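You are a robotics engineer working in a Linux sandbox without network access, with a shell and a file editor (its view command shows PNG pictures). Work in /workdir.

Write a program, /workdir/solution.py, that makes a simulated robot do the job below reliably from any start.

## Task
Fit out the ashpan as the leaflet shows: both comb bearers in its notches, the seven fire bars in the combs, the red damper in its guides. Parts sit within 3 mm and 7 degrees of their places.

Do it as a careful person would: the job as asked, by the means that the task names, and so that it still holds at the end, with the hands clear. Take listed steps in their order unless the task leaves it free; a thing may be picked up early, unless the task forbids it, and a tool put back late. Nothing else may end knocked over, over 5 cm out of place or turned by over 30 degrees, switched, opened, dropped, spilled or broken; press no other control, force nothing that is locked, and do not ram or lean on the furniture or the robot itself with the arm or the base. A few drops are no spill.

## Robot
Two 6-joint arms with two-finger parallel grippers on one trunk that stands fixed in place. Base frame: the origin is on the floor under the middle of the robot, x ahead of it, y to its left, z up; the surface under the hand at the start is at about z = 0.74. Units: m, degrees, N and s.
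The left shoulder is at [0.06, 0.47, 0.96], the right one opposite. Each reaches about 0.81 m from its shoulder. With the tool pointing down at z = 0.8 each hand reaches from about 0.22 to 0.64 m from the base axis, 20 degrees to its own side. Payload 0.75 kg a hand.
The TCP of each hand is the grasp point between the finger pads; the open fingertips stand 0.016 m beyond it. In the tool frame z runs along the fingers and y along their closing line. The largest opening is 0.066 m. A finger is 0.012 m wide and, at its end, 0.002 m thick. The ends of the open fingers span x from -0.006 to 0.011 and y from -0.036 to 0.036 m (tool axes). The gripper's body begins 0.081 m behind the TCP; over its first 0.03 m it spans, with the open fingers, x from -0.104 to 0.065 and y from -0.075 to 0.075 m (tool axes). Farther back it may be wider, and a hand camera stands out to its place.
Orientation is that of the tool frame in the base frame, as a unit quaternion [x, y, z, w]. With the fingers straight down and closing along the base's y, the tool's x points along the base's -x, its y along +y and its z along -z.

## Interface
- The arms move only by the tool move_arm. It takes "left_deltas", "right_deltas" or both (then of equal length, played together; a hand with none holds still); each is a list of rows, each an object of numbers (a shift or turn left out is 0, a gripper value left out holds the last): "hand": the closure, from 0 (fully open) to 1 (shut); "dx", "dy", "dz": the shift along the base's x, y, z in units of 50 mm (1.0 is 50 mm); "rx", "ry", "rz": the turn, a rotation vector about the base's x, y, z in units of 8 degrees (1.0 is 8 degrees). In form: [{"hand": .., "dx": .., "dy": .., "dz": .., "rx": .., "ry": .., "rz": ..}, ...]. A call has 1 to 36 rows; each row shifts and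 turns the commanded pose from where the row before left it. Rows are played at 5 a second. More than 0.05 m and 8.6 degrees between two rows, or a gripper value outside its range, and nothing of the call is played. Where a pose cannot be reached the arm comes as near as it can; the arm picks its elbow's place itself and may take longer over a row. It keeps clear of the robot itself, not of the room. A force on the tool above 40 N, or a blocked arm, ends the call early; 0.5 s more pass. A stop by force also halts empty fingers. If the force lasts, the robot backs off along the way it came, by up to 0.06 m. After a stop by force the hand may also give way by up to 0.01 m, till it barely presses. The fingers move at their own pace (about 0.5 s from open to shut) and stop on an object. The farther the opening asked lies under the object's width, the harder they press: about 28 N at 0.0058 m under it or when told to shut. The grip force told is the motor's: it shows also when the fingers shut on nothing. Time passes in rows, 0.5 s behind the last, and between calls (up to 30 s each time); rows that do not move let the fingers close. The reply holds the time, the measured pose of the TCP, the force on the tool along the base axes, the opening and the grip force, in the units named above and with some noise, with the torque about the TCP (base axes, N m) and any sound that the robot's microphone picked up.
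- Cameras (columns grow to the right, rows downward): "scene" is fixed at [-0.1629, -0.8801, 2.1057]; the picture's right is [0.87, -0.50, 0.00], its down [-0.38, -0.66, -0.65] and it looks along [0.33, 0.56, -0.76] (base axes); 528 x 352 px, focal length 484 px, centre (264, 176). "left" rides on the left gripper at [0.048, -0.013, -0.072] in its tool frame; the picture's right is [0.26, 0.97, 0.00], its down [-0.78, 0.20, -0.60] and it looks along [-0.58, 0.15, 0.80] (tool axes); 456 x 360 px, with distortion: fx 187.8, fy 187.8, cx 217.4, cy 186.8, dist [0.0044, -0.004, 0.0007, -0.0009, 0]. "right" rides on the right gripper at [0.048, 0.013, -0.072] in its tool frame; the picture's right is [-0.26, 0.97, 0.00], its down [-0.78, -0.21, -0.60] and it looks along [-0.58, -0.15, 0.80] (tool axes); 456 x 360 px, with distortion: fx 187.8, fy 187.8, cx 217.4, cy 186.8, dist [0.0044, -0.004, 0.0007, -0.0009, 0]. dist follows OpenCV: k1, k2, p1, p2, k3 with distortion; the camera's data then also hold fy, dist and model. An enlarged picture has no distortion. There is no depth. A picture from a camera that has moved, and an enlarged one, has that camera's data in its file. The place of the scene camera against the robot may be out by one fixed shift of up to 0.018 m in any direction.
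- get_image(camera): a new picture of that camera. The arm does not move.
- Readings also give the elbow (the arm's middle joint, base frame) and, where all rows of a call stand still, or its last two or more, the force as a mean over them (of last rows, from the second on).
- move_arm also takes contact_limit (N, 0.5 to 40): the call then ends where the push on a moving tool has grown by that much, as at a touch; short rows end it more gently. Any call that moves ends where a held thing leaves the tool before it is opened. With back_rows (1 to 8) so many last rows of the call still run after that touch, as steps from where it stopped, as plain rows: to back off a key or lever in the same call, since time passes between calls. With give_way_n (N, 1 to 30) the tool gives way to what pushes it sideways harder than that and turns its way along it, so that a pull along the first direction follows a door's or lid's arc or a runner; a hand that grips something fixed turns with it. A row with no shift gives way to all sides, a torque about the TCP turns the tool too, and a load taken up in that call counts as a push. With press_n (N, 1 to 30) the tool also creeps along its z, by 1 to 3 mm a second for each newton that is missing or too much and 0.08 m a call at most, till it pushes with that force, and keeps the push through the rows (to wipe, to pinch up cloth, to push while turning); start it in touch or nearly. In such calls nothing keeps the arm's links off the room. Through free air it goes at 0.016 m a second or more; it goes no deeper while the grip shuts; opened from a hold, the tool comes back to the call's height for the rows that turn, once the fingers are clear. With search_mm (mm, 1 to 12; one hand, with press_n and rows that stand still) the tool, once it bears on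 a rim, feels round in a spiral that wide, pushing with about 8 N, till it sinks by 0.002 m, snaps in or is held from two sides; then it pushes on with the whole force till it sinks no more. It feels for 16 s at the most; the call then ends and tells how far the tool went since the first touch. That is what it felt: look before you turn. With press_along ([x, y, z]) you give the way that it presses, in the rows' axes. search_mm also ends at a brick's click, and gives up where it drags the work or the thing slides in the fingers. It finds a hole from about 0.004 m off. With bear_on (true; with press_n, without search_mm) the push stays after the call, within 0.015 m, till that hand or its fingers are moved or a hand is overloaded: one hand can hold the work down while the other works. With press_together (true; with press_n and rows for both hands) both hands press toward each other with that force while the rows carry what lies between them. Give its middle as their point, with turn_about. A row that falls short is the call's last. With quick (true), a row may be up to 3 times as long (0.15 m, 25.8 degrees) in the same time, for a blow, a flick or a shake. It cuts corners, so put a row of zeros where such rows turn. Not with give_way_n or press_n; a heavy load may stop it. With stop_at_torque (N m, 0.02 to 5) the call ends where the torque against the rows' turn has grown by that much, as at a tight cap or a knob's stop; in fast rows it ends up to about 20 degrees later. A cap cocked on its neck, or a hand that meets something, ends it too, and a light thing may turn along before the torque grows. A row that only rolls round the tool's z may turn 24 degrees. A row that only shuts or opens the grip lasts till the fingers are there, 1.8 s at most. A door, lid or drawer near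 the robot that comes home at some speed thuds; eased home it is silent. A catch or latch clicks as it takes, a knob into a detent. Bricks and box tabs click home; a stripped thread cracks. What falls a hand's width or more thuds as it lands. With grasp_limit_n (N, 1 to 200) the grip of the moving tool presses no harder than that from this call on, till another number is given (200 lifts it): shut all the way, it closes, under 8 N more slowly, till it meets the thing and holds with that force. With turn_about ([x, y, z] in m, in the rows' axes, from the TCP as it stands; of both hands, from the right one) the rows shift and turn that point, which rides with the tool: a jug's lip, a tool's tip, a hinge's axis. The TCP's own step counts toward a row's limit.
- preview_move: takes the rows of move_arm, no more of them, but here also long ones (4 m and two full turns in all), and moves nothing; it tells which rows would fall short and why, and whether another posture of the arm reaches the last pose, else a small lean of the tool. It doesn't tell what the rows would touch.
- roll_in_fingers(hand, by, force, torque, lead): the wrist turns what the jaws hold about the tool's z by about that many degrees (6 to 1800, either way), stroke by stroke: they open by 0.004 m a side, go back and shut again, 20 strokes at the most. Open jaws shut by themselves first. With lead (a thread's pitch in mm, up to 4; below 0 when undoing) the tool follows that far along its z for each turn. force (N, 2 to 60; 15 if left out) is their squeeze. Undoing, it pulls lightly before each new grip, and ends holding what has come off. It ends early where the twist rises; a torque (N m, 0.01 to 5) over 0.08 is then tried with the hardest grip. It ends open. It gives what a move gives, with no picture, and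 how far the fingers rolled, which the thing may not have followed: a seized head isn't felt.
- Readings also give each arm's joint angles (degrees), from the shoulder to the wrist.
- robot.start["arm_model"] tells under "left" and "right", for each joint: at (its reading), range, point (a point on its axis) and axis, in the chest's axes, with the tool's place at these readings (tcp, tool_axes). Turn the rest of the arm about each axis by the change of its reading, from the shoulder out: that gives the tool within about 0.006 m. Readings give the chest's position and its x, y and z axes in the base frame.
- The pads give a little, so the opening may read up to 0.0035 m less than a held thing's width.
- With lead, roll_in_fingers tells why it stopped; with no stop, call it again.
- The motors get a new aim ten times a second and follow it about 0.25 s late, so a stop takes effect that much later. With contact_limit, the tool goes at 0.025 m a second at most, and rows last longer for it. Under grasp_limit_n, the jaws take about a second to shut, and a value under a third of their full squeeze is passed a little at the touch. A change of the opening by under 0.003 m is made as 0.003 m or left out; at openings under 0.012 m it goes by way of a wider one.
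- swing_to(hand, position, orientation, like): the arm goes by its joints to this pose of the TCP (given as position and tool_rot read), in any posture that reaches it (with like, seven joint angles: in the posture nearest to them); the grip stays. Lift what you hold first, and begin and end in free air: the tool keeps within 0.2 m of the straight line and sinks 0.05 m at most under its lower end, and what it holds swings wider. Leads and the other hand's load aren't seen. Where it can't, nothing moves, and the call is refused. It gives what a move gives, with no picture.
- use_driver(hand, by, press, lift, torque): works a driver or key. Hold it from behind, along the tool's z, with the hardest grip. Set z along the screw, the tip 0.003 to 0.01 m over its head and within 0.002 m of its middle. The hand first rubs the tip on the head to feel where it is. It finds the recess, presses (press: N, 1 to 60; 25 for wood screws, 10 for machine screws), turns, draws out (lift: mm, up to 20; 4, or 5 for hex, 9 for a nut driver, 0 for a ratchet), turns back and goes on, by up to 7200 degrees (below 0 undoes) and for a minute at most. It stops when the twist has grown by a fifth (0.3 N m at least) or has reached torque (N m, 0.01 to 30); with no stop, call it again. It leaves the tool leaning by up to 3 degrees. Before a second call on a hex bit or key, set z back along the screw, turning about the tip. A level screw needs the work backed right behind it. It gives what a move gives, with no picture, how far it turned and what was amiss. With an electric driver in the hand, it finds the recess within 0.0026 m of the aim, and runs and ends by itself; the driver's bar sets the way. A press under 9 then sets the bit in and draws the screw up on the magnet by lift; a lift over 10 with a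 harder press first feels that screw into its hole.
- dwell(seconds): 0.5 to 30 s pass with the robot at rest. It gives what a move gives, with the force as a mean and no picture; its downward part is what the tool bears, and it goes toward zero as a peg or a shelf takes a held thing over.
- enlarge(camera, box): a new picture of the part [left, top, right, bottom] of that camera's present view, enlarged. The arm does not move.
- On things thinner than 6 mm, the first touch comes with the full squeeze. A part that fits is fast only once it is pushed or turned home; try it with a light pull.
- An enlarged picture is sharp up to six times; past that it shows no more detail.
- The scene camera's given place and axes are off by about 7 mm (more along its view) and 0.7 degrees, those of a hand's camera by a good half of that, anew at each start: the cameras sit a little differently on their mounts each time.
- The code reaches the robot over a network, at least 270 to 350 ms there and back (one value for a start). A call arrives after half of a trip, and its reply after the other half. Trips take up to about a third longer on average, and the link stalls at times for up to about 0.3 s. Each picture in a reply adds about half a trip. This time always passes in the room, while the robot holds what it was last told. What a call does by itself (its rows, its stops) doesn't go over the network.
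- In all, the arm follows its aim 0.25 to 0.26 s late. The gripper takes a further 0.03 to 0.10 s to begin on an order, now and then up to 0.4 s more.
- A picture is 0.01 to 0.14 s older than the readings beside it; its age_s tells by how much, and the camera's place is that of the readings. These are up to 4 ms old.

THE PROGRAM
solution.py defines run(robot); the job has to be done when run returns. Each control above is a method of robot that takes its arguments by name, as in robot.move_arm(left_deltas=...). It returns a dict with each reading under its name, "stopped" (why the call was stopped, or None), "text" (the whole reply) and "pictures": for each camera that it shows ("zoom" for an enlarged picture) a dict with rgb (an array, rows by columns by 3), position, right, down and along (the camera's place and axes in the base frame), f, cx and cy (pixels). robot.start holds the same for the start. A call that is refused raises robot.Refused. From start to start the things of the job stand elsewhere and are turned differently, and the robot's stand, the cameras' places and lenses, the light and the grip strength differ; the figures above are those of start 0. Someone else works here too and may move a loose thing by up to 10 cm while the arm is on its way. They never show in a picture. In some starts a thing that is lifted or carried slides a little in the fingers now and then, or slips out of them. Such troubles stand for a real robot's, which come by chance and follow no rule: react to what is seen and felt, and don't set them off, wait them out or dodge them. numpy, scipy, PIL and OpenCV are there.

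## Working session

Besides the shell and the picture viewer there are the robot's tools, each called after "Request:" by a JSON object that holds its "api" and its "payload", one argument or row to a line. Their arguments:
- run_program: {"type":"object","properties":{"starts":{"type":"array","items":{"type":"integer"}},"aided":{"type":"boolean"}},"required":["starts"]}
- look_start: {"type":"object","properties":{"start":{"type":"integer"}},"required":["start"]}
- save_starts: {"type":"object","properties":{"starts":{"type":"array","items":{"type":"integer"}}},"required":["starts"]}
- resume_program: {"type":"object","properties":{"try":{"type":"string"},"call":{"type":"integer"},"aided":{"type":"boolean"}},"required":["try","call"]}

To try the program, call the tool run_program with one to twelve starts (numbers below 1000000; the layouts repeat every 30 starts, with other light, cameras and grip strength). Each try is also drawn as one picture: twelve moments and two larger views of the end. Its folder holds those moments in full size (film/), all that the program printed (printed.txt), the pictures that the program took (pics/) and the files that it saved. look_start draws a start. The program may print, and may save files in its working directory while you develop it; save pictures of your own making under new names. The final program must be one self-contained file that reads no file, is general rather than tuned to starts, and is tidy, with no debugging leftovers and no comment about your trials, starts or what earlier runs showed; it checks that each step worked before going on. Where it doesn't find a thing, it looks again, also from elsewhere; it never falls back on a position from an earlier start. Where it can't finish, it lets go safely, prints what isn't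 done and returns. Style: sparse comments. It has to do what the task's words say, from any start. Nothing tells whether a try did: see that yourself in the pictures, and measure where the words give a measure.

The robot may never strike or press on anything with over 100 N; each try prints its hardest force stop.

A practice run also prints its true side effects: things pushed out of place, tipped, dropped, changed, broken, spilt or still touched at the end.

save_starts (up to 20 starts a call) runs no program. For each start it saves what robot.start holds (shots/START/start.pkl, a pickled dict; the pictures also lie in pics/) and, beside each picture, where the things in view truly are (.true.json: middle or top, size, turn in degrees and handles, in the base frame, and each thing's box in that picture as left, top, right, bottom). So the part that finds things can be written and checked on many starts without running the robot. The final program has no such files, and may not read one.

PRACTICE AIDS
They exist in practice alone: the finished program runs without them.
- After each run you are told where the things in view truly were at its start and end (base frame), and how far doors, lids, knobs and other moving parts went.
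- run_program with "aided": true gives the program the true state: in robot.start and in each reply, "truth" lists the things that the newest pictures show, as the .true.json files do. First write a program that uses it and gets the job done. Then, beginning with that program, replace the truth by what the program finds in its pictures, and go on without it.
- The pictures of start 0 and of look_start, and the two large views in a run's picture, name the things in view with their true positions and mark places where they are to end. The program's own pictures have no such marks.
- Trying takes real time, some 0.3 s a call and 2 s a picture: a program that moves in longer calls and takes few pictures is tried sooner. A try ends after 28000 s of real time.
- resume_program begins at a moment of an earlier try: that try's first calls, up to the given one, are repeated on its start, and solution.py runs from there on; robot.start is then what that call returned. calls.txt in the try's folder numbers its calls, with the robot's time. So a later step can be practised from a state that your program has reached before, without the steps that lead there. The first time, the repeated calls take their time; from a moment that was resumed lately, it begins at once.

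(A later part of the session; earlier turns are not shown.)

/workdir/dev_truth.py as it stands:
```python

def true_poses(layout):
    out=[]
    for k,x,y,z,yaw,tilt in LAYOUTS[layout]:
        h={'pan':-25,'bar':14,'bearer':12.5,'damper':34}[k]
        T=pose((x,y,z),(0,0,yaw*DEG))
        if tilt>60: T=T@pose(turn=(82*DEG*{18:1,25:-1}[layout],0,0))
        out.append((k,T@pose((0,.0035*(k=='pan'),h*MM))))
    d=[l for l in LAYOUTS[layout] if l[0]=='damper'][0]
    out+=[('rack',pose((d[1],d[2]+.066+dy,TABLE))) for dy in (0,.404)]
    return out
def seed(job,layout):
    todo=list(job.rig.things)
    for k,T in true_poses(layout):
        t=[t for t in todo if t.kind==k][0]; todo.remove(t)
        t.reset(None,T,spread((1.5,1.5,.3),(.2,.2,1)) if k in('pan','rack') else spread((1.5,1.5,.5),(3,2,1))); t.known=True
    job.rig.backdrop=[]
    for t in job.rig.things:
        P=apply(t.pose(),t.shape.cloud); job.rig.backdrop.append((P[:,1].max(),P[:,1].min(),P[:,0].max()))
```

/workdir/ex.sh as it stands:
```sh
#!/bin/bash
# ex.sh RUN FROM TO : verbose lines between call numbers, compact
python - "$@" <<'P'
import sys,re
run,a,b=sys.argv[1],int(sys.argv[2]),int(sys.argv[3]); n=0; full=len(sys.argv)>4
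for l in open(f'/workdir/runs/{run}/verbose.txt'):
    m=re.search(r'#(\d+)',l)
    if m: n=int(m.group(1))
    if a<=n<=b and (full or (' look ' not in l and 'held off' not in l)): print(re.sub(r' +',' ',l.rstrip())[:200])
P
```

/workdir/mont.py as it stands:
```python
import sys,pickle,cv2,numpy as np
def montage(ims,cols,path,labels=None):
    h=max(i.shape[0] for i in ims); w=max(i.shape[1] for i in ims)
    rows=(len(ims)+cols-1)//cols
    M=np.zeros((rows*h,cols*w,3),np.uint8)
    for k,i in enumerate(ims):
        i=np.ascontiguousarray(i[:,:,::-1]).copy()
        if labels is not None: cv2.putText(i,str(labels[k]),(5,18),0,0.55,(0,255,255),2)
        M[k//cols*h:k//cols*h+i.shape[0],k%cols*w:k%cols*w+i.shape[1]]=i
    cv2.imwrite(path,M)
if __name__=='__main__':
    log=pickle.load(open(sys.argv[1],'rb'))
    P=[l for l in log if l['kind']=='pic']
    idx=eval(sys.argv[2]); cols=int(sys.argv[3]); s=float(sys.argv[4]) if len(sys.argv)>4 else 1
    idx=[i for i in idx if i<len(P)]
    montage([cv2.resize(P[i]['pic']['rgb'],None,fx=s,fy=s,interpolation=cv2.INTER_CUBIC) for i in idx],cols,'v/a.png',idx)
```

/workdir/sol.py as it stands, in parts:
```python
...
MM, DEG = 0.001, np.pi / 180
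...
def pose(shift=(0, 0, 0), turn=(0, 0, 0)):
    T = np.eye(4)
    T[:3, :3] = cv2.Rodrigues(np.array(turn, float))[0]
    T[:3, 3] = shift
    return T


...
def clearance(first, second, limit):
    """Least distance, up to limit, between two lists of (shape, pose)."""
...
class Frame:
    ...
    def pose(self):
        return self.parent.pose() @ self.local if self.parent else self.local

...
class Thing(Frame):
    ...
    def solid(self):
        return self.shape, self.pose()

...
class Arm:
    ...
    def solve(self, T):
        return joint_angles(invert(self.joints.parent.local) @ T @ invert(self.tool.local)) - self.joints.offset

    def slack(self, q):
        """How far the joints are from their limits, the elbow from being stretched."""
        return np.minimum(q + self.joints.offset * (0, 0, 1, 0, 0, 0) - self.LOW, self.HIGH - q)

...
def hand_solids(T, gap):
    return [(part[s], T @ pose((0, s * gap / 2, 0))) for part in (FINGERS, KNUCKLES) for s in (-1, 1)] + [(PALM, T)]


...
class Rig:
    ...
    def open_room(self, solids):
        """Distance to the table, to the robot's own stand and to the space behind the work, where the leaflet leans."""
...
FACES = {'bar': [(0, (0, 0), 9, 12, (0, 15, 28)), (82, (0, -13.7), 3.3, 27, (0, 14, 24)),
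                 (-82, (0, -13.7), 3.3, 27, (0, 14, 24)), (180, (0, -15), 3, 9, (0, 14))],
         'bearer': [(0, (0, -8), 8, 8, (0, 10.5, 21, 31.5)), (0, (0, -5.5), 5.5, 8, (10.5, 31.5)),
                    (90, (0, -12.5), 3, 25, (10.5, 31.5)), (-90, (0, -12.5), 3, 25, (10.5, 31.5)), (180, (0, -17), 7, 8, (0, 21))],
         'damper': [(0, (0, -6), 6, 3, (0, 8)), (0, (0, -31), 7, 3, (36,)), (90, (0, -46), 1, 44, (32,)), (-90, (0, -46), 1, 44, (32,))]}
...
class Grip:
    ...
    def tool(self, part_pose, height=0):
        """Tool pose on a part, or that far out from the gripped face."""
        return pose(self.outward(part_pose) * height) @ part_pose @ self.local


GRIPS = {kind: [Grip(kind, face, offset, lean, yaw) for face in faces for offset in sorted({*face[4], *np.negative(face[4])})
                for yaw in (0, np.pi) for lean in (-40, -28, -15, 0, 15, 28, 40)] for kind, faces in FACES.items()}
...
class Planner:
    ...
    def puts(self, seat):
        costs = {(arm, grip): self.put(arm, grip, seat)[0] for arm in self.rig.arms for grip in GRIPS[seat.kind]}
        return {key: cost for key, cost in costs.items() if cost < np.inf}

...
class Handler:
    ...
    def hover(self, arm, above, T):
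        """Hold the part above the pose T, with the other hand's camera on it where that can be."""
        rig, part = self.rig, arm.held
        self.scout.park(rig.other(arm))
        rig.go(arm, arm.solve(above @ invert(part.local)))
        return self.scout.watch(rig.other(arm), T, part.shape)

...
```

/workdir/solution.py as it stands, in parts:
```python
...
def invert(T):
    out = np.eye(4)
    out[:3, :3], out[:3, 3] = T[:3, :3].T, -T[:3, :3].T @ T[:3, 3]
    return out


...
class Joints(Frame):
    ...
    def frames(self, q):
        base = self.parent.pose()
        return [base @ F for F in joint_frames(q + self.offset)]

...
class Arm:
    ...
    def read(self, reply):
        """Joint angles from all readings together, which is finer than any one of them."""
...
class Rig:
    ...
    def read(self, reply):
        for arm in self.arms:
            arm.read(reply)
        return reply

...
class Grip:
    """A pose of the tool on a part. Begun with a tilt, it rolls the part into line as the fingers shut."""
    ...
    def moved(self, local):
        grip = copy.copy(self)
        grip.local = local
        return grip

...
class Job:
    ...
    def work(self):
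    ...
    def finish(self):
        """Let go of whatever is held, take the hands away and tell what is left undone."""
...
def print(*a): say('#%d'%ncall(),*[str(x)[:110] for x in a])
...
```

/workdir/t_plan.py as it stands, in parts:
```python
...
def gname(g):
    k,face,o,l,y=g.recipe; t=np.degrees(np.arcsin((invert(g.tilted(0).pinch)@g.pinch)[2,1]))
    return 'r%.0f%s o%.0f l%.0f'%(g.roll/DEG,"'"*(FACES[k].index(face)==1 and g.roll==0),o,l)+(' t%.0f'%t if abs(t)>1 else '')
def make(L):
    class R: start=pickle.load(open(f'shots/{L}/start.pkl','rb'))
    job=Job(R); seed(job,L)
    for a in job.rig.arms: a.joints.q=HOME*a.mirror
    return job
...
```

View /workdir/v/a.png

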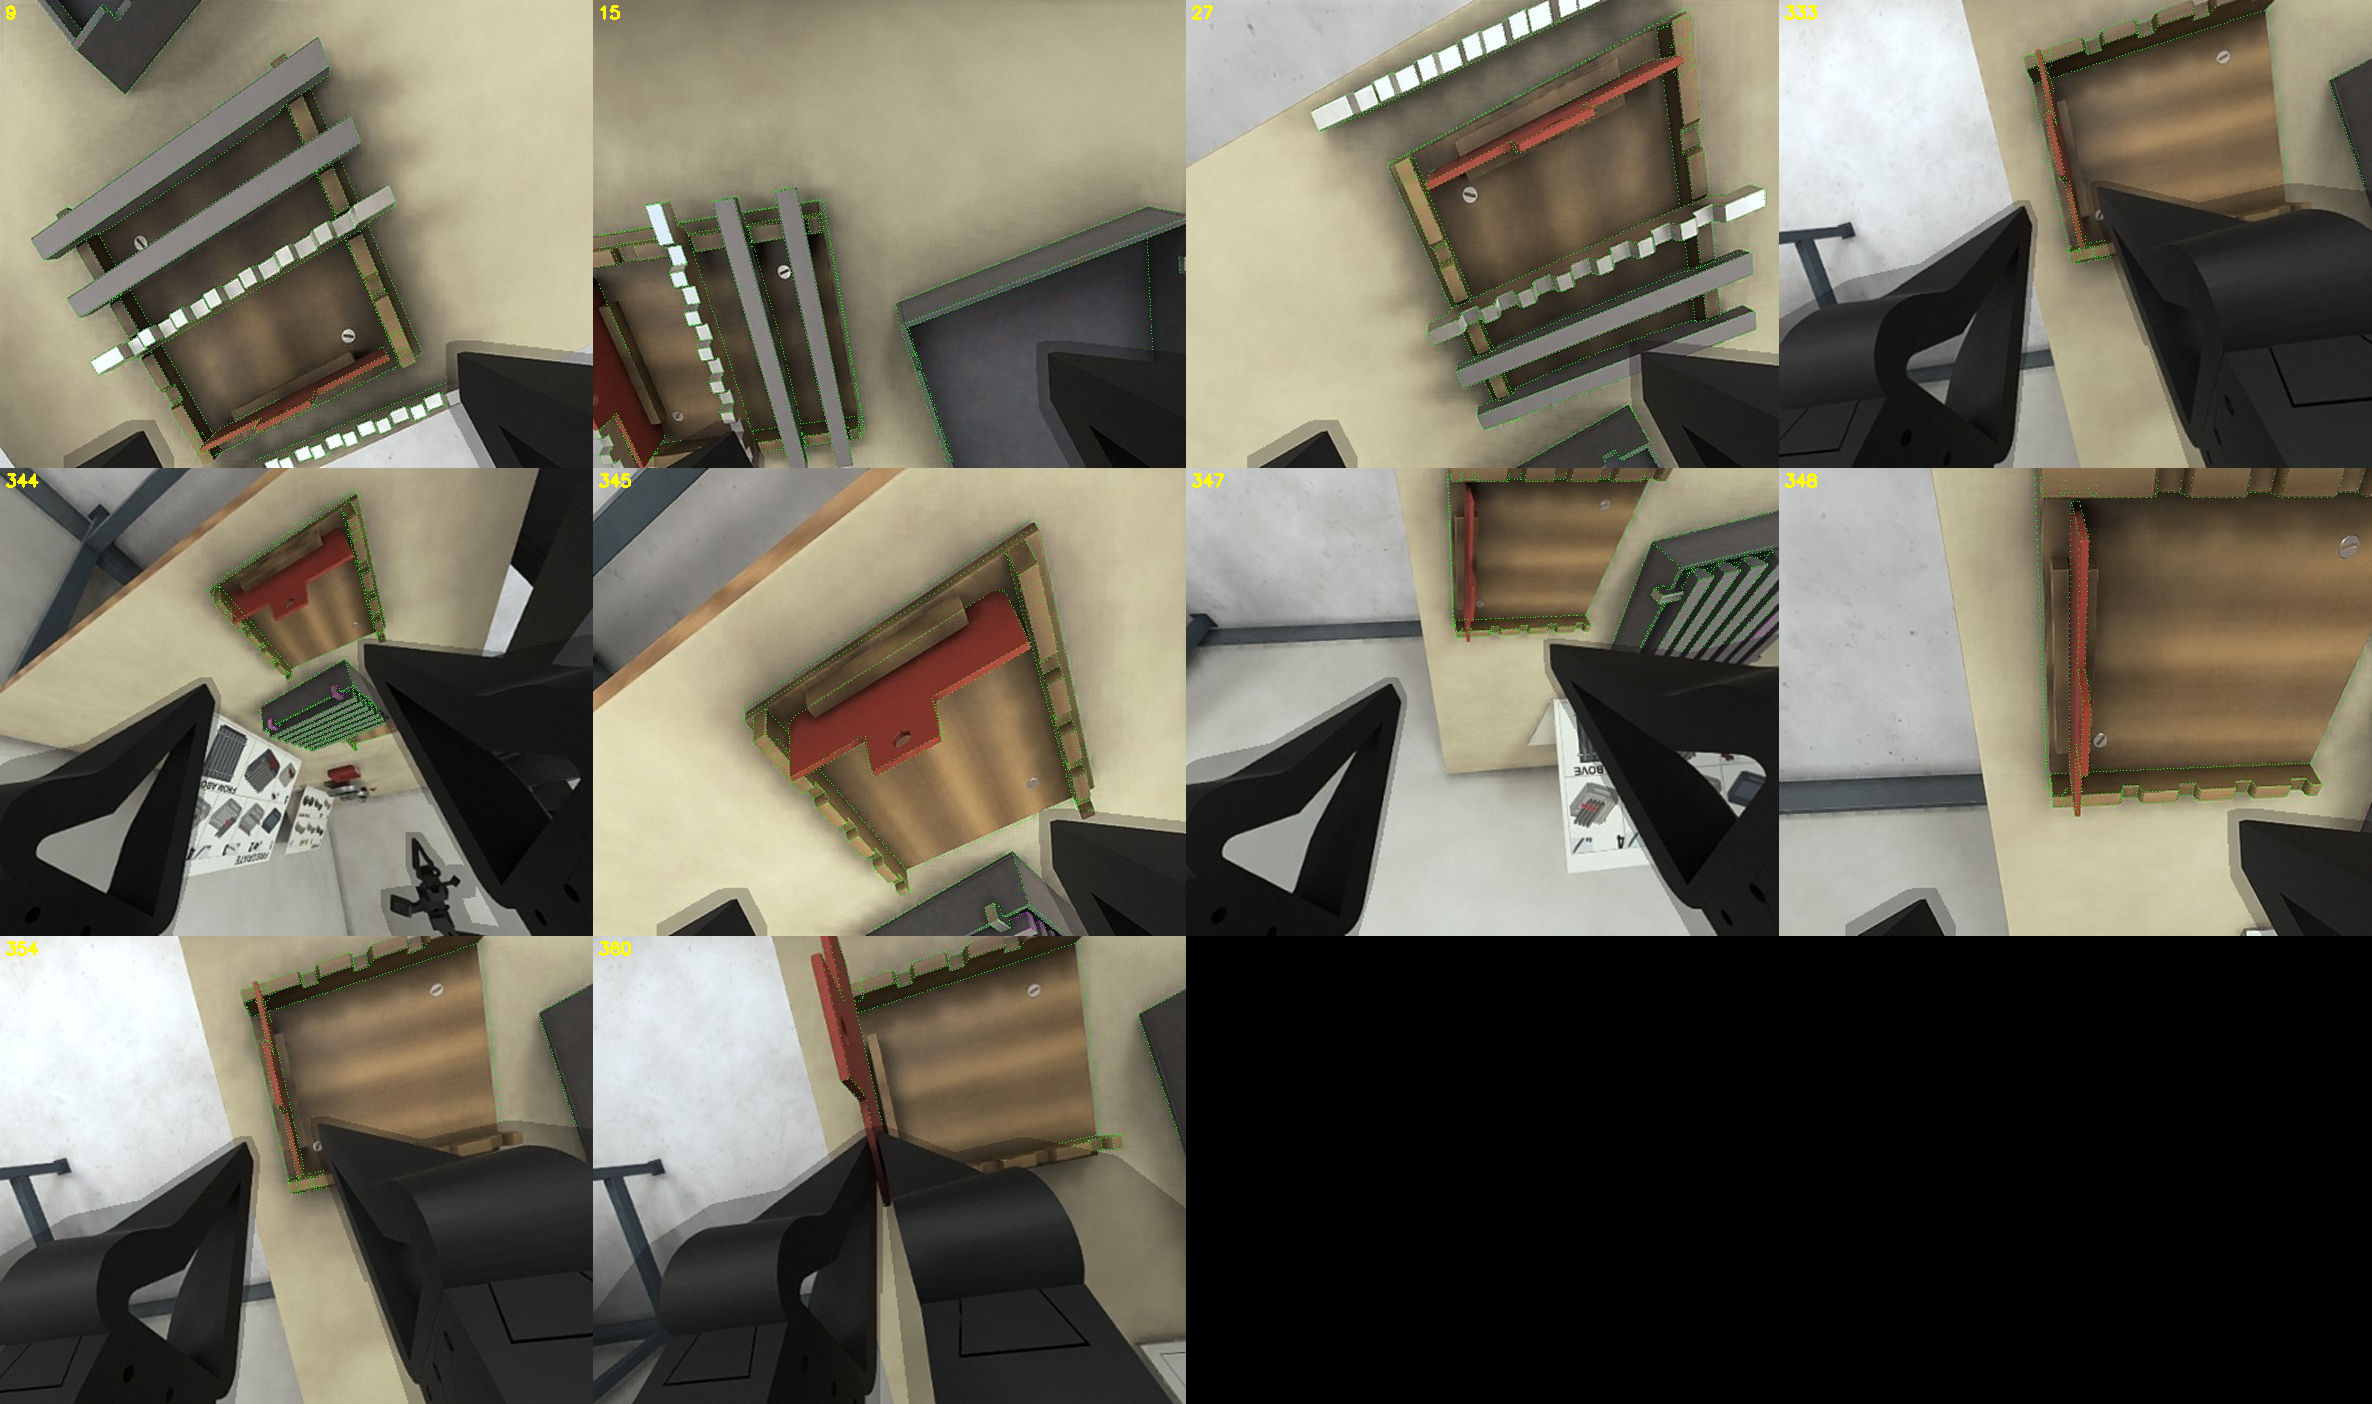

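```bash
cd /workdir && grep "adopt" runs/021_start14/verbose.txt | head -13 | cut -c1-70 | paste - - ; cat > state.py <<'E'
"""state.py RUN CALL... : replay a run with its own program, export the belief just before these calls"""
import sys,os,pickle,types,numpy as np,cv2,tempfile
def export(job):
    B=job.rig.belief; idx={id(f):i for i,f in enumerate(B.frames)}
    return dict(P=B.P.copy(),frames=[(None if f.local is None else f.local.copy(),idx.get(id(f.parent)),getattr(f,'known',None),getattr(f,'offset',None),getattr(f,'q',None)) for f in B.frames],
      backdrop=list(job.rig.backdrop),spot=job.spot,arms=[(a.gap,idx.get(id(a.held)),a.held and a.grip.recipe,a.lag.gain.copy(),a.bias.copy()) for a in job.rig.arms],start=job.rig.robot.start)
def load(run,call,S):
    d=pickle.load(open(f'/workdir/st/{run}_{call}.pkl','rb'))
    class R: start=d['start']
    job=S.Job(R); B=job.rig.belief; B.P=d['P']
    for f,(local,parent,known,offset,q) in zip(B.frames,d['frames']):
        f.local,f.parent=local,None if parent is None else B.frames[parent]
        if known is not None: f.known=known
        if offset is not None: f.offset,f.q=offset,q
    job.rig.backdrop,job.spot,job.calibrated=d['backdrop'],d['spot'],True
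    for a,(gap,held,recipe,gain,bias) in zip(job.rig.arms,d['arms']):
        a.gap,a.lag.gain,a.bias=gap,gain,bias
        if held is not None: a.held=B.frames[held]; a.grip=S.Grip(*recipe).moved(S.invert(a.held.local))
    return job
if __name__=='__main__':
    run,calls=sys.argv[1],[int(c) for c in sys.argv[2:]]
    src=open(f'/workdir/runs/{run}/solution.py').read().split('\nimport builtins')[0]
    S=types.ModuleType('S'); exec(src,S.__dict__)
    log,_=pickle.load(open(f'/workdir/runs/{run}/log.pkl','rb'))
    def picture(p,i,c):
        return {**p,'rgb':cv2.imdecode(np.frombuffer(p['rgb'],np.uint8),1)}
    class Done(BaseException): pass
    class Seq:
        class Refused(Exception): pass
        start=log[0][2]; i=0
        def __getattr__(s,name):
            def call(**k):
                s.i+=1
                if s.i in calls: pickle.dump(export(job),open(f'/workdir/st/{run}_{s.i}.pkl','wb')); print('saved',s.i)
                if s.i>=max(calls): raise Done
                n,_,r=log[s.i]; assert n==name,(s.i,n,name)
                if isinstance(r,tuple): raise s.Refused(r[1])
                return {**r,'pictures':{c:picture(p,s.i,c) for c,p in r['pictures'].items()}} if r.get('pictures') else r
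            return call
    job=S.Job(Seq())
    try: job.work(); job.finish()
    except Done: pass
E
time python state.py 021_start11 97; ls runs/021_start11/pics | head -5
```

```text
  adopt 1500 bar5 [379. 128. 764.] [ 0.  0. -0.]	  adopt 1500 bar6 [ 379. -144.  764.] [ 0.  0. -0.]
  adopt 1500 bea3 [ 379. -210.  774.] [   0.    0. -180.]	  adopt 1500 bar7 [379. 161. 764.] [ 0.  0. -0.]
  adopt 1500 bar8 [380. 194. 765.] [ 0.  0. -0.]	  adopt 1500 bar9 [ 379. -177.  764.] [ 0.  0. -0.]
  adopt 1500 bar10 [379. 260. 765.] [ 0.  0. -0.]	  adopt 1500 dam12 [ 379. -276.  780.] [  0.   0. 180.]
  adopt 1500 bea4 [ 387. -313.  752.] [ 0.  0. -3.]	  adopt 1500 bar11 [521. 362. 754.] [  0.   0. -33.]
  adopt 1500 rac1 [379. 195. 754.] [0. 0. 0.]	  adopt 1500 rac2 [ 379. -211.  754.] [   0.    0. -180.]
  adopt 1500 dam12 [ 378. -276.  782.] [  0.   0. 180.]	
Looking again: no grip takes a bearer to its seat
saved 97
000_left.json
000_left.png
000_right.json
000_right.png
000_scene.json
real	1m28.525s
user	1m34.552s
sys	0m1.087s
```

```bash
cd /workdir && cat > t_s11.py <<'E'
import sol as S, state, time
from sol import *
from t_plan import gname
job=state.load('021_start11',97,S); pl=job.planner; rig=job.rig
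print([a.joints.parent.local[:3,3]/MM for a in rig.arms],[a.joints.offset/DEG for a in rig.arms], job.scout.pan.pose()[:3,3])
for seat in job.scout.seats:
    p=pl.puts(seat); print(seat.name,len(p),sorted((round(c+k[1].cost,1),k[0].side[0],gname(k[1])) for k,c in p.items())[:4])
E
python t_s11.py
```

```text
[array([ 61.94, 463.71, 960.26]), array([  61.79, -474.58,  961.28])] [array([-0.24, -0.42, -0.36,  1.04,  2.09,  0.05]), array([ 0.71,  0.28,  0.29, -2.37,  1.31, -5.1 ])] [0.5  0.04 0.74]
comb bearer 1 236 [(np.float64(0.3), 'l', 'r0 o0 l15'), (np.float64(0.3), 'l', 'r0 o0 l15'), (np.float64(0.6), 'l', 'r0 o-10 l15'), (np.float64(0.6), 'l', 'r0 o-10 l15')]
comb bearer 2 0 []
fire bar 1 70 [(np.float64(0.2), 'l', 'r0 o0 l15'), (np.float64(0.2), 'l', 'r0 o0 l15'), (np.float64(0.4), 'l', 'r0 o0 l28'), (np.float64(0.4), 'l', 'r0 o0 l28')]
fire bar 2 70 [(np.float64(0.3), 'l', 'r0 o0 l15'), (np.float64(0.3), 'l', 'r0 o0 l15'), (np.float64(0.5), 'l', 'r0 o0 l28'), (np.float64(0.5), 'l', 'r0 o0 l28')]
fire bar 3 76 [(np.float64(0.5), 'l', 'r0 o0 l15'), (np.float64(0.5), 'l', 'r0 o0 l15'), (np.float64(0.5), 'l', 'r0 o0 l28'), (np.float64(0.5), 'l', 'r0 o0 l28')]
fire bar 4 72 [(np.float64(0.7), 'l', 'r0 o0 l28'), (np.float64(0.7), 'l', 'r0 o0 l28'), (np.float64(1.1), 'l', 'r0 o0 l15'), (np.float64(1.1), 'l', 'r0 o0 l15')]
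fire bar 5 72 [(np.float64(1.3), 'l', 'r0 o0 l28'), (np.float64(1.3), 'l', 'r0 o0 l28'), (np.float64(1.7), 'r', 'r0 o0 l28'), (np.float64(1.7), 'r', 'r0 o0 l28')]
fire bar 6 54 [(np.float64(0.9), 'r', 'r0 o0 l28'), (np.float64(0.9), 'r', 'r0 o0 l28'), (np.float64(2.0), 'r', 'r0 o0 l40'), (np.float64(2.0), 'r', 'r0 o0 l40')]
fire bar 7 50 [(np.float64(0.7), 'r', 'r0 o0 l28'), (np.float64(0.7), 'r', 'r0 o0 l28'), (np.float64(2.0), 'r', 'r0 o0 l40'), (np.float64(2.0), 'r', 'r0 o0 l40')]
damper 78 [(np.float64(0.3), 'l', 'r0 o0 l15'), (np.float64(0.3), 'l', 'r0 o0 l15'), (np.float64(0.4), 'l', 'r0 o-8 l15'), (np.float64(0.4), 'l', 'r0 o-8 l15')]
```

```bash
cd /workdir && cat > t_s11.py <<'E'
import sol as S, state, time
from sol import *
from t_plan import gname
np.set_printoptions(precision=1,suppress=True,linewidth=200)
job=state.load('021_start11',97,S); pl=job.planner; rig=job.rig; seat=job.scout.seats[1]; pan=job.scout.pan.pose()
print(np.array(rig.backdrop)/MM)
rows=[]
for arm in rig.arms:
  for g in GRIPS['bearer']:
    if g.roll==0 and g.recipe[1][2]==8:
      for local in seat.locals[:1]:
        sl=np.minimum(*[arm.slack(arm.solve(g.tool(T))) for T in (pan@local,pan@seat.hover@local)])/DEG
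        hand=hand_solids(g.tool(pan@local),g.width+6*MM)
        rows.append((sl.min(),arm.side[0],gname(g),sl,round(rig.open_room(hand)/MM,1),[(t.kind,round(c/MM,1)) for t in rig.known() if t.parent is None and (c:=clearance(hand,[t.solid()],.005))<.005]))
for r in sorted(rows,key=lambda r:-r[0])[:24]: print(*r[1:])
E
python t_s11.py
```

```text
[[ 280.4  268.4  526.3]
 [ 181.4  169.3  526.2]
 [ -91.  -103.1  525.9]
 [-123.9 -136.1  525.9]
 [ 214.4  202.2  526.2]
 [ 313.4  301.3  526.2]
 [-192.  -200.2  528.9]
 [ 414.1  387.4  467. ]
 [ 321.9  161.7  517.1]
 [ -81.2 -241.5  516.9]
 [-246.  -270.7  609. ]
 [-227.3 -230.7  497.7]]
l r0 o-32 l40 [72.5 13.5 40.4 71.5 25.9 64.8] -9.4 [('pan', np.float64(1.9))]
l r0 o32 l-40 [72.  13.5 39.2 72.2 26.1 87. ] -8.3 [('pan', np.float64(3.1))]
l r0 o-21 l40 [71.6 12.2 37.6 72.7 26.3 62.8] -11.5 [('pan', np.float64(1.9))]
l r0 o21 l-40 [71.2 12.1 36.4 73.4 26.6 89.2] -10.4 [('pan', np.float64(3.1))]
l r0 o-32 l28 [69.6 11.4 29.4 92.2 34.2 47.3] -4.2 [('pan', np.float64(4.7))]
l r0 o32 l-28 [ 69.2  10.9  27.5  92.7  34.9 106.7] -3.9 [('pan', np.float64(4.7))]
l r0 o-10 l40 [70.7 10.8 34.7 73.9 26.8 60.7] -13.5 [('pan', np.float64(1.9))]
l r0 o10 l-40 [70.3 10.7 33.3 74.7 27.1 91.6] -12.4 [('pan', np.float64(3.1))]
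l r0 o-21 l28 [68.8  9.7 25.8 93.  35.5 45.6] -6.2 [('pan', np.float64(4.9))]
l r0 o0 l40 [69.9  9.3 31.6 75.3 27.4 58.6] -15.4 [('pan', np.float64(1.9))]
l r0 o0 l-40 [69.5  9.1 30.1 76.1 27.8 93.9] -14.4 [('pan', np.float64(3.1))]
l r0 o21 l-28 [ 68.4   9.   23.8  93.6  36.2 108.5] -5.8 [('pan', np.float64(4.7))]
l r0 o-10 l28 [68.   7.8 21.8 93.9 36.9 43.9] -8.1 [('pan', np.float64(4.9))]
l r0 o10 l40 [69.1  7.7 28.2 76.7 28.2 56.4] -17.4 [('pan', np.float64(1.9))]
l r0 o-10 l-40 [68.7  7.4 26.6 77.5 28.6 96.4] -16.3 [('pan', np.float64(3.1))]
l r0 o10 l-28 [ 67.6   7.   19.5  94.4  37.8 110.4] -7.8 [('pan', np.float64(4.7))]
l r0 o21 l40 [68.3  5.8 24.5 78.1 29.1 54.1] -19.4 [('pan', np.float64(1.9))]
l r0 o0 l28 [67.3  5.6 17.4 94.7 38.5 42.1] -10.1 [('pan', np.float64(4.7))]
l r0 o-21 l-40 [67.9  5.5 22.7 79.  29.6 98.9] -18.3 [('pan', np.float64(3.1))]
l r0 o0 l-28 [ 66.8   4.7  14.7  95.3  39.6 112.3] -9.8 [('pan', np.float64(4.7))]
l r0 o-32 l15 [ 66.4   4.3   9.5 107.5  47.6  35.3] -4.4 []
l r0 o32 l40 [67.6  3.8 20.3 79.6 30.3 51.7] -21.4 [('pan', np.float64(1.9))]
l r0 o-32 l-40 [ 67.2   3.4  18.3  80.5  30.9 101.6] -20.3 [('pan', np.float64(3.1))]
l r0 o10 l28 [66.5  3.2 12.1 95.6 40.5 40.2] -12.1 [('pan', np.float64(4.9))]
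```

```bash
cd /workdir && cat > t_far.py <<'E'
from t_plan import *
np.set_printoptions(precision=1,suppress=True,linewidth=200)
for L in eval(sys.argv[1]):
  job=make(L); pl=job.planner; rig=job.rig; pan=job.scout.pan.pose()
  ps=[pl.puts(s) for s in job.scout.seats]
  print(L,pan[:2,3]/MM,round(np.degrees(np.arctan2(pan[1,0],pan[0,0]))),' '.join('%d/%.1f'%(len(p),min([99]+[c+k[1].cost for k,c in p.items()])) for p in ps))
  if len(sys.argv)>2:
   for seat,p in zip(job.scout.seats,ps):
    if p: continue
    rows=[]
    for arm in rig.arms:
      for g in GRIPS[seat.kind]:
        if g.roll==0 and g.recipe[1] is FACES[seat.kind][0]:
            local=seat.locals[0]
            sl=np.minimum(*[arm.slack(arm.solve(g.tool(T))) for T in (pan@local,pan@seat.hover@local)])/DEG
            hand=hand_solids(g.tool(pan@local),g.width+6*MM)
            rows.append((sl.min(),arm.side[0],gname(g),sl,round(rig.open_room(hand)/MM,1),[(t.kind,round(c/MM,1)) for t in rig.known() if t.parent is None and (c:=clearance(hand,[t.solid()],.005))<.005]))
    print(seat.name)
    for r in sorted(rows,key=lambda r:-r[0])[:4]: print('  ',*r[1:])
E
python t_far.py "[8,18]" 1; python t_far.py "range(30)"
```

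```text
8 [552.8  37.3] 68 0/99.0 180/1.0 28/2.2 32/1.4 40/1.0 44/0.9 48/0.8 50/0.8 52/0.9 0/99.0
comb bearer 1
   r r0 o-32 l40 [66.2 -1.3 10.2 89.  29.6 35.2] 38.6 [('pan', np.float64(1.9))]
   r r0 o32 l-40 [ 65.9  -2.8   5.6  90.4  31.7 119.5] 38.6 [('pan', np.float64(3.1))]
   r r0 o-21 l40 [65.7 -5.5  1.4 91.4 33.1 31.9] 38.6 [('pan', np.float64(1.9))]
   r r0 o21 l-40 [ 65.4  -8.5  -7.1  93.2  36.5 123.7] 38.6 [('pan', np.float64(3.1))]
damper
   l r0 o-8 l-40 [ 52.4 -12.  -15.7  81.5   8.8  58.3] 59.9 []
   l r0 o-8 l-28 [ 54.9 -10.2 -15.7  93.   11.9  58.5] 60.4 []
   l r0 o-8 l-15 [ 58.   -8.9 -15.7 105.5  15.5  59.5] 61.0 []
   l r0 o-8 l0 [ 62.   -8.4 -15.7 120.   19.6  62. ] 55.3 []
18 [575.7  -4.5] 5 70/1.2 48/1.7 64/1.6 28/2.7 8/5.9 0/99.0 0/99.0 0/99.0 0/99.0 24/0.6
fire bar 4
   l r0 o-28 l40 [68.1 -0.1  8.6 81.9 41.5 53. ] 40.5 []
   l r0 o28 l-40 [ 67.7  -1.2   4.9  82.8  42.8 100.9] 52.9 []
   l r0 o-15 l40 [67.1 -4.  -0.  83.7 44.1 49.3] 39.4 []
   l r0 o15 l-40 [ 66.7  -6.   -6.9  84.8  46.2 105.1] 52.9 []
fire bar 5
   l r0 o-28 l-40 [ 53.6 -12.5 -15.7  91.3  -3.5  34.2] 52.9 []
   l r0 o-28 l-28 [ 55.2 -10.7 -15.7 100.2   3.6  32.5] 53.4 []
   l r0 o-28 l-15 [ 57.4  -9.3 -15.7 109.4  11.9  32. ] 54.0 []
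   l r0 o-28 l0 [ 60.4  -8.7 -15.7 120.   21.9  33.4] 54.8 []
fire bar 6
   l r0 o-28 l-40 [ 54.7 -12.5 -15.7  90.7  -2.9  35.4] 52.9 []
   l r0 o-28 l-28 [ 56.4 -10.8 -15.7  99.8   4.1  33.7] 53.4 []
   l r0 o-28 l-15 [ 58.6  -9.4 -15.7 109.2  12.2  33.2] 54.0 []
   l r0 o-28 l0 [ 61.6  -8.7 -15.7 120.   22.   34.6] 54.8 []
fire bar 7
   l r0 o-28 l-40 [ 55.9 -12.5 -15.7  90.2  -2.3  36.5] 37.8 [('pan', np.float64(3.6))]
   l r0 o-28 l-28 [ 57.5 -10.8 -15.7  99.4   4.6  34.8] 45.7 [('pan', np.float64(4.0))]
   l r0 o-28 l-15 [ 59.8  -9.5 -15.7 109.   12.6  34.4] 52.9 [('pan', np.float64(4.0))]
   l r0 o-28 l0 [ 62.8  -8.8 -15.7 120.   22.2  35.8] 54.8 [('pan', np.float64(4.0))]
0 [387.5  10.6] -97 280/0.2 240/0.5 66/0.2 104/0.2 122/0.2 128/0.3 128/0.3 126/0.2 114/0.2 74/0.2
1 [363.5  28.4] -83 274/0.2 240/0.3 92/0.2 104/0.2 118/0.2 120/0.2 120/0.3 120/0.2 118/0.2 72/0.2
2 [489.5   3.4] -84 278/0.5 22/4.0 74/0.4 82/0.6 84/0.8 84/0.9 68/0.6 60/0.5 68/0.4 84/0.2
3 [474.5  41.5] -172 140/0.2 122/0.6 48/0.8 54/0.6 70/0.5 90/0.4 108/0.3 120/0.3 126/0.2 42/0.2
4 [450.7 -57.5] 5 140/0.2 242/0.7 124/0.2 120/0.2 118/0.2 110/0.3 102/0.4 86/0.6 60/0.8 42/0.2
5 [345.4   6.5] -7 236/0.2 166/0.2 120/0.2 140/0.2 140/0.2 140/0.2 140/0.2 140/0.3 140/0.3 54/0.1
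6 [436.4  46.3] -101 264/0.2 144/1.1 70/0.2 70/0.2 70/0.2 70/0.2 110/0.3 130/0.4 134/0.5 78/0.2
7 [380.5 -14.5] -171 244/0.2 136/0.2 130/0.5 138/0.4 140/0.3 140/0.2 140/0.2 140/0.2 130/0.2 60/0.2
8 [552.8  37.3] 68 0/99.0 180/1.0 28/2.2 32/1.4 40/1.0 44/0.9 48/0.8 50/0.8 52/0.9 0/99.0
9 [433.4  40.3] -102 270/0.2 160/1.2 70/0.2 70/0.2 70/0.2 74/0.2 120/0.3 136/0.4 130/0.4 78/0.2
10 [308.7  56.5] 5 208/0.5 140/0.1 60/0.2 128/0.2 140/0.2 140/0.3 140/0.2 136/0.2 126/0.2 62/0.2
11 [504.4  43.7] -79 232/0.3 58/1.5 70/0.3 70/0.4 72/0.6 68/0.8 64/1.6 46/1.1 48/0.8 78/0.3
12 [361.4  -6.4] -80 250/0.2 274/0.4 118/0.2 120/0.2 112/0.3 116/0.2 120/0.2 106/0.2 60/0.2 72/0.2
13 [487.7  -1.7] 21 130/0.6 194/0.5 130/0.4 122/0.6 104/0.6 64/0.6 48/0.7 44/0.8 36/1.1 36/0.5
14 [454.6   8.3] 102 92/0.8 280/0.3 70/0.3 68/0.4 98/0.5 110/0.6 120/0.6 110/0.3 94/0.2 22/1.0
15 [452.1  80.5] -116 178/0.2 40/2.4 50/0.5 50/0.6 50/0.6 64/0.5 70/0.4 70/0.4 70/0.4 54/0.1
16 [385.4   1.5] -6 220/0.2 152/0.2 140/0.2 140/0.2 140/0.2 140/0.3 140/0.3 136/0.4 122/0.5 50/0.2
17 [480.5  13.4] -83 280/0.4 46/1.8 74/0.3 86/0.4 96/0.6 94/0.9 82/0.7 64/0.5 66/0.5 84/0.3
18 [575.7  -4.5] 5 70/1.2 48/1.7 64/1.6 28/2.7 8/5.9 0/99.0 0/99.0 0/99.0 0/99.0 24/0.6
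19 [434.4 101.4] -100 214/0.2 148/0.5 70/0.2 70/0.2 70/0.2 70/0.2 70/0.2 70/0.2 98/0.2 66/0.1
20 [421.3  39. ] -73 250/0.3 140/0.4 90/0.2 102/0.2 118/0.2 124/0.3 130/0.5 126/0.4 84/0.3 72/0.2
21 [457.4  46.3] -102 246/0.2 78/2.2 70/0.2 70/0.2 70/0.3 70/0.3 84/0.4 114/0.5 122/0.6 78/0.2
22 [399.5  67.9] -91 272/0.2 180/0.3 66/0.2 66/0.2 66/0.2 88/0.2 112/0.2 128/0.2 132/0.3 80/0.2
23 [390.4  -7.2] -77 250/0.2 232/0.5 116/0.2 126/0.2 128/0.3 132/0.3 122/0.2 78/0.2 68/0.2 72/0.2
24 [393.6  91.5] 173 136/0.2 272/0.2 94/0.2 102/0.2 106/0.2 114/0.2 118/0.2 122/0.2 124/0.1 42/0.1
25 [408.5  -1.4] 96 198/0.6 280/0.2 70/0.2 106/0.2 126/0.3 136/0.4 132/0.3 116/0.2 106/0.2 42/0.7
26 [417.5 -15.3] -95 280/0.3 170/0.6 98/0.2 122/0.3 138/0.4 132/0.4 118/0.3 106/0.2 86/0.2 84/0.2
27 [490.5 -52.6] 83 74/1.2 236/0.3 70/0.2 70/0.3 70/0.4 76/0.6 78/0.8 78/1.2 66/0.8 12/2.5
28 [437.5 -23. ] -90 280/0.2 138/0.9 110/0.3 122/0.4 130/0.6 120/0.4 104/0.3 80/0.2 70/0.2 84/0.2
29 [441.5  56.4] -83 266/0.2 132/0.5 70/0.2 70/0.2 82/0.2 102/0.3 118/0.4 120/0.6 116/0.5 80/0.2
```

```bash
cd /workdir && cat > t_shift.py <<'E'
from t_plan import *
import sol
for kind,faces in FACES.items():
    GRIPS[kind]=[Grip(kind,f,o,l,y) for f in faces if f[0]==0 for o in sorted({*f[4],*np.negative(f[4])}) for y in (0,) for l in eval(sys.argv[2])]
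for L in eval(sys.argv[1]):
  job=make(L); pl=job.planner; rig=job.rig; pan=job.scout.pan; home=pan.pose(); rows=[]
  for dx,dy,yaw in itertools.product((-.03,-.038,-.045),(-.03,-.015,0,.015,.03),range(-25,26,5)):
    if np.hypot(dx,dy)>.0485: continue
    pan.local=pose(home[:3,3]+(dx,dy,0),(0,0,yaw*DEG))@pose(-home[:3,3])@home
    c=clearance([pan.solid()],[t.solid() for t in rig.known() if t is not pan],.02)
    if c<.002: continue
    best=[]
    for s in [job.scout.seats[i] for i in (0,1,2,8,9)]:
        p=pl.puts(s); best.append(min([(99,'')]+[(round(float(c+k[1].cost),1),k[0].side[0]+gname(k[1])) for k,c in p.items()]))
    rows.append((max(b[0] for b in best),dx,dy,yaw,round(c/MM,1),best))
  for r in sorted(rows)[:7]: print(L,*r)
E
(python t_shift.py "[8]" "(-50,-40,-28,-15,0,15,28,40,50)" > /tmp/a8 &  python t_shift.py "[18]" "(-50,-40,-28,-15,0,15,28,40,50)"; wait; cat /tmp/a8) | sed 's/r0 //g'
```

```text
18 2.3 -0.045 0 25 2.7 [(1.8, 'ro0 l28'), (1.8, 'ro-10 l28'), (1.5, 'ro0 l28'), (2.3, 'lo0 l40'), (2.3, 'ro0 l-28')]
18 2.3 -0.045 0.015 20 7.5 [(1.1, 'ro0 l28'), (1.0, 'lo0 l28'), (0.8, 'lo0 l28'), (2.3, 'lo0 l40'), (1.1, 'ro-8 l28')]
18 2.4 -0.045 0.015 25 5.0 [(1.8, 'ro-10 l28'), (1.2, 'lo0 l15'), (1.5, 'lo0 l28'), (1.8, 'lo0 l28'), (2.4, 'ro0 l-28')]
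18 2.4 -0.038 0 25 3.2 [(2.1, 'ro-10 l28'), (2.1, 'ro-10 l28'), (1.8, 'lo0 l28'), (2.4, 'lo0 l40'), (2.4, 'ro0 l-28')]
18 2.4 -0.03 0.03 20 2.4 [(1.6, 'ro-10 l28'), (0.9, 'lo0 l28'), (0.7, 'lo0 l28'), (2.4, 'lo0 l40'), (1.3, 'ro-8 l28')]
18 2.5 -0.045 -0.015 -25 5.3 [(0.7, 'ro0 l15'), (0.9, 'lo0 l28'), (0.5, 'ro0 l28'), (2.5, 'ro0 l40'), (0.3, 'ro0 l15')]
18 2.5 -0.045 0 20 4.5 [(1.0, 'ro0 l28'), (1.4, 'lo0 l28'), (1.0, 'lo0 l28'), (2.5, 'lo0 l40'), (1.2, 'ro-8 l28')]
8 2.4 -0.045 0 -10 6.6 [(2.4, 'ro-10 l28'), (0.4, 'lo0 l15'), (0.7, 'lo0 l28'), (1.5, 'lo0 l-15'), (2.3, 'ro-8 l40')]
8 2.5 -0.03 -0.015 -10 4.1 [(2.5, 'ro-10 l28'), (0.8, 'lo0 l15'), (1.0, 'lo0 l28'), (2.3, 'lo0 l-15'), (2.4, 'ro-8 l40')]
8 2.6 -0.038 -0.015 -5 4.4 [(2.6, 'ro-21 l28'), (0.6, 'lo0 l15'), (1.0, 'lo0 l28'), (1.0, 'lo0 l28'), (2.5, 'ro-8 l40')]
8 2.7 -0.045 0 -15 2.3 [(2.7, 'ro-10 l28'), (0.5, 'lo0 l15'), (1.0, 'lo0 l28'), (1.6, 'lo0 l-15'), (2.4, 'ro-8 l40')]
8 2.8 -0.045 -0.015 0 5.5 [(2.8, 'ro-21 l28'), (0.5, 'lo0 l15'), (1.1, 'lo0 l28'), (0.6, 'lo0 l28'), (2.8, 'ro-8 l40')]
8 2.9 -0.045 0 -5 12.2 [(2.9, 'ro-21 l28'), (0.4, 'lo0 l15'), (0.7, 'lo0 l28'), (1.0, 'lo0 l28'), (2.6, 'ro-8 l40')]
8 2.9 -0.038 0 -15 5.1 [(2.9, 'ro-10 l28'), (0.6, 'lo0 l15'), (1.1, 'lo0 l28'), (1.7, 'lo0 l-15'), (2.4, 'ro-8 l40')]
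```

```bash
cd /workdir && ./ex.sh 021_start15 173 184 | cut -c1-150; ./ex.sh 021_start15 251 260 | cut -c1-150;  ./ex.sh 021_start15 382 391 | cut -c1-150; python - <<'E'
import pickle,glob
for f in sorted(glob.glob('runs/0[12]*/log.pkl')):
    if f<'runs/013': continue
    log=pickle.load(open(f,'rb'))[0]
    for i,(n,k,r) in enumerate(log):
        if isinstance(r,dict) and r.get('stopped') and 'left the tool' in r['stopped']:
            s='left' if 'left_deltas' in k else 'right'; rows=k[s+'_deltas']
            p0=next(l[2] for l in log[i-1::-1] if isinstance(l[2],dict) and s+'_position' in l[2])
            print(f[5:-8],i,r['stopped'][:30],len(rows),'from',p0[s+'_position'],'to',r[s+'_position'],'gap',p0[s+'_finger_gap'],p0[s+'_grasp_force'])
E
```

```text
TAKE #173 bar7 left r0 o0 l15 gap 24 [346. 259. 764.] [ -1. 0. 180.]
 #174 gap l 30.0 -> 30.1 0.1 t 293.9
 #177 gap l 24.0 -> 24.2 0.0 t 298.0
 #178 reach l z 64.0 miss [-0.36 0.34 -0.53] F [-0.1 0.1 1.6] gap 24.2
 #179 reach l z 44.0 miss [0.26 0.32 0.24] F [ 0.6 -0.1 0.7] gap 24.2
 #180 gap l 0.0 -> 11.3 33.1 t 302.8
 #181 reach l z 104.1 miss [-0.19 -0.5 -0.27] F [ 1.1 -0.4 -4.4] gap 11.0
 held [-0.22 0.1 -1.46 -0.72 -1.92 -0.15] doubt [1.4 0.2 0.79 1.96 0.76 0.2 ]
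PUT #182 fire bar 3 left
!! #183 Looking again: a move was stopped: stopped in row 4 (left hand): the held thing left the tool; the commanded pose is now the
BACK_OFF #183 left
BACK_OFF #183 right
 #184 gap l 66.0 -> 65.8 0.0 t 308.7
 review pan0:0.78 rac1:0.66 rac2:0.62 bea3:0.68 bea4:0.64 bar5:0.89 bar6:0.88 bar7:0.88 bar8:0.86 bar9:0.83 bar10:0.91 dam12:0.64
 review
 review
 review
 review
 searched; missing ['bar'] cpu 152 mem 741
TAKE #251 bar7 left r0 o0 l15 gap 24 [348. 259. 763.] [ -0. 0. 180.]
 #252 gap l 30.0 -> 29.9 0.0 t 440.5
 #255 gap l 24.0 -> 23.7 0.0 t 445.4
 #256 reach l z 63.8 miss [-0.51 0.36 -0.55] F [-0.4 -0.8 0.7] gap 23.7
 #257 reach l z 43.8 miss [0.08 0.32 0.54] F [1. 0.4 1.2] gap 23.7
 #258 gap l 0.0 -> 11.3 33.0 t 450.3
!! #259 Looking again: a move was stopped: stopped in row 5 (left hand): the held thing left the tool; the commanded pose is now the
BACK_OFF #259 left
BACK_OFF #259 right
 #260 gap l 66.0 -> 66.0 0.0 t 453.3
TAKE #382 bar7 left r0 o0 l15 gap 24 [345. 259. 764.] [ 1. 0. -0.]
 #383 gap l 30.0 -> 30.1 0.1 t 667.0
 #386 gap l 24.0 -> 24.2 0.1 t 675.6
 #387 reach l z 64.0 miss [ 0.44 -0.43 0.52] F [ 0.3 -0.4 1.4] gap 24.2
 #388 reach l z 44.0 miss [-1.01 0.45 -0.8 ] F [0.2 0.7 1.1] gap 24.2
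 #389 gap l 0.0 -> 11.0 33.1 t 680.5
 #390 reach l z 103.1 miss [ 0.31 -0.47 -0.42] F [ 0.6 0.4 -3.8] gap 11.0
 held [ 0.81 -0.06 0.82 -0.06 -1.26 -0.02] doubt [1.42 0.19 0.77 1.97 0.73 0.19]
PUT #391 fire bar 5 left
 watch (array([-0.1 , -0.78, -0.62]), np.float64(0.32))
016_start5 100 stopped in row 5 (left hand):  5 from [0.3564, 0.3224, 0.774] to [0.3575, 0.3211, 0.834] gap 0.0113 33.0
016_start6 37 stopped in row 5 (right hand): 5 from [0.4065, -0.1581, 0.7834] to [0.406, -0.158, 0.8429] gap 0.0077 29.8
016_start7 55 stopped in row 5 (right hand): 5 from [0.4035, -0.2066, 0.7852] to [0.4039, -0.2059, 0.8476] gap 0.0077 33.1
020_start0 234 stopped in row 6 (left hand):  8 from [0.3864, 0.1324, 0.7826] to [0.3857, 0.1301, 0.8406] gap 0.0113 28.9
020_start12 172 stopped in row 5 (left hand):  7 from [0.4022, 0.2326, 0.7852] to [0.4036, 0.2312, 0.8392] gap 0.0112 32.5
020_start12 1139 stopped in row 15 (left hand): 24 from [0.3994, 0.4116, 1.0154] to [0.4032, 0.1671, 0.9411] gap 0.0112 31.6
020_start12 1317 stopped in row 10 (left hand): 14 from [0.366, 0.0686, 0.9189] to [0.4214, 0.3349, 1.0016] gap 0.0113 32.4
020_start12 1337 stopped in row 6 (left hand):  7 from [0.4288, 0.3213, 0.7609] to [0.4296, 0.3195, 0.8209] gap 0.0279 31.5
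020_start13 454 stopped in row 7 (right hand): 23 from [0.4945, -0.1188, 0.8718] to [0.5027, -0.2137, 0.9363] gap 0.0085 21.1
021_start14 338 stopped in row 5 (right hand): 7 from [0.4394, -0.2755, 0.7904] to [0.44, -0.2753, 0.8435] gap 0.0025 23.2
021_start15 183 stopped in row 4 (left hand):  30 from [0.3516, 0.2653, 0.8419] to [0.3645, 0.252, 0.8548] gap 0.011 33.3
021_start15 259 stopped in row 5 (left hand):  7 from [0.3528, 0.2662, 0.7828] to [0.3516, 0.2658, 0.831] gap 0.0113 33.0
```

```bash
cd /workdir && ls st | head -30; ls runs/016_start5/film | tail -4; grep -A40 "#234" runs/020_start0/verbose.txt | grep "adopt\|TAKE\|!!" | cut -c1-150 | head -8;  grep -A40 "#172 " runs/020_start12/verbose.txt | grep "adopt\|TAKE\|!!" | cut -c1-150 | head; for r in 020_start12 020_start13 020_start0; do echo $r; grep "adopt" runs/$r/verbose.txt | tail -n +13 | awk '{print $3,$0}' | grep -v " 0\. *-\?0\. " | cut -d' ' -f1,6- | tr -s ' ' | sort -u -k1,2 | head -12; done
```

```text
020_start10.pkl
020_start12.pkl
020_start13.pkl
020_start4.pkl
020_start9.pkl
021_start11_97.pkl
08_128s.png
09_155s.png
10_175s.png
11_187s.png
!! #234 Looking again: a move was stopped: stopped in row 6 (left hand): the held thing left the tool; the commanded pose is now the 
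  adopt 1500 bar5 [395. 140. 768.] [ -29.    0. -178.]
  adopt 1500 rac1 [394. 204. 754.] [-0. -0.  2.]
TAKE #251 bar8 left r0 o-0 l15 gap 17 [392.  40. 789.] [ -0.   0. 175.]
!! #172 Looking again: a move was stopped: stopped in row 5 (left hand): the held thing left the tool; the commanded pose is now the 
  adopt 1500 bar8 [400. 200. 765.] [0. 0. 0.]
  adopt 1500 bar9 [400. 167. 764.] [  -1.   -0. -180.]
  adopt 1500 bar10 [401. 233. 765.] [   0.    0. -180.]
  adopt 800 bar11 [450. 341. 753.] [  0.  -2. -67.]
TAKE #185 bar8 left r0 o-0 l15 gap 24 [400. 200. 764.] [0. 0. 0.]
020_start12
bar11 bar11 [450. 341. 753.] [ 0. -2. -67.]
bar7 bar7 [375. -41. 795.] [47. 0. 9.]
bar8 bar8 [400. 200. 765.] [0. 0. 0.]
bar9 bar9 [400. 167. 764.] [ -1. -0. -180.]
bea3 bea3 [304. -14. 784.] [ -0. 0. -80.]
bea4 bea4 [304. -14. 784.] [ -0. 0. -80.]
dam12 dam12 [277. -18. 779.] [ -0. 0. -80.]
020_start13
bar5 bar5 [524. -43. 782.] [80. 14. 79.]
bar7 bar7 [430. -29. 788.] [ -0. -0. 111.]
bar9 bar9 [469. -12. 789.] [ -0. -0. 111.]
bea3 bea3 [ 544. -159. 762.] [ 71. -8. -164.]
pan0 pan0 [509. -29. 765.] [0. 0. 7.]
020_start0
bar5 bar5 [395. 140. 768.] [ -29. 0. -178.]
rac1 rac1 [394. 204. 754.] [-0. -0. 2.]
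```

```bash
cd /workdir && python - <<'E'
import cv2,glob,pickle,numpy as np
from mont import montage
ims=[];names=[]
for r,c in (('016_start5',100),('016_start6',37),('016_start7',55),('020_start0',236)):
    log=pickle.load(open(f'runs/{r}/log.pkl','rb'))[0]; n=0
    for i,(nm,k,o) in enumerate(log):
        if i>c and isinstance(o,dict) and o.get('pictures') and nm in('get_image','enlarge') and n<3:
            p=list(o['pictures'].values())[0]; ims.append(cv2.resize(cv2.imdecode(np.frombuffer(p['rgb'],np.uint8),1),(593,468))); names.append(f'{r[-1]}:{i}'); n+=1
montage(ims,3,'v/a.png',names)
E
```

```text
(no output)
```

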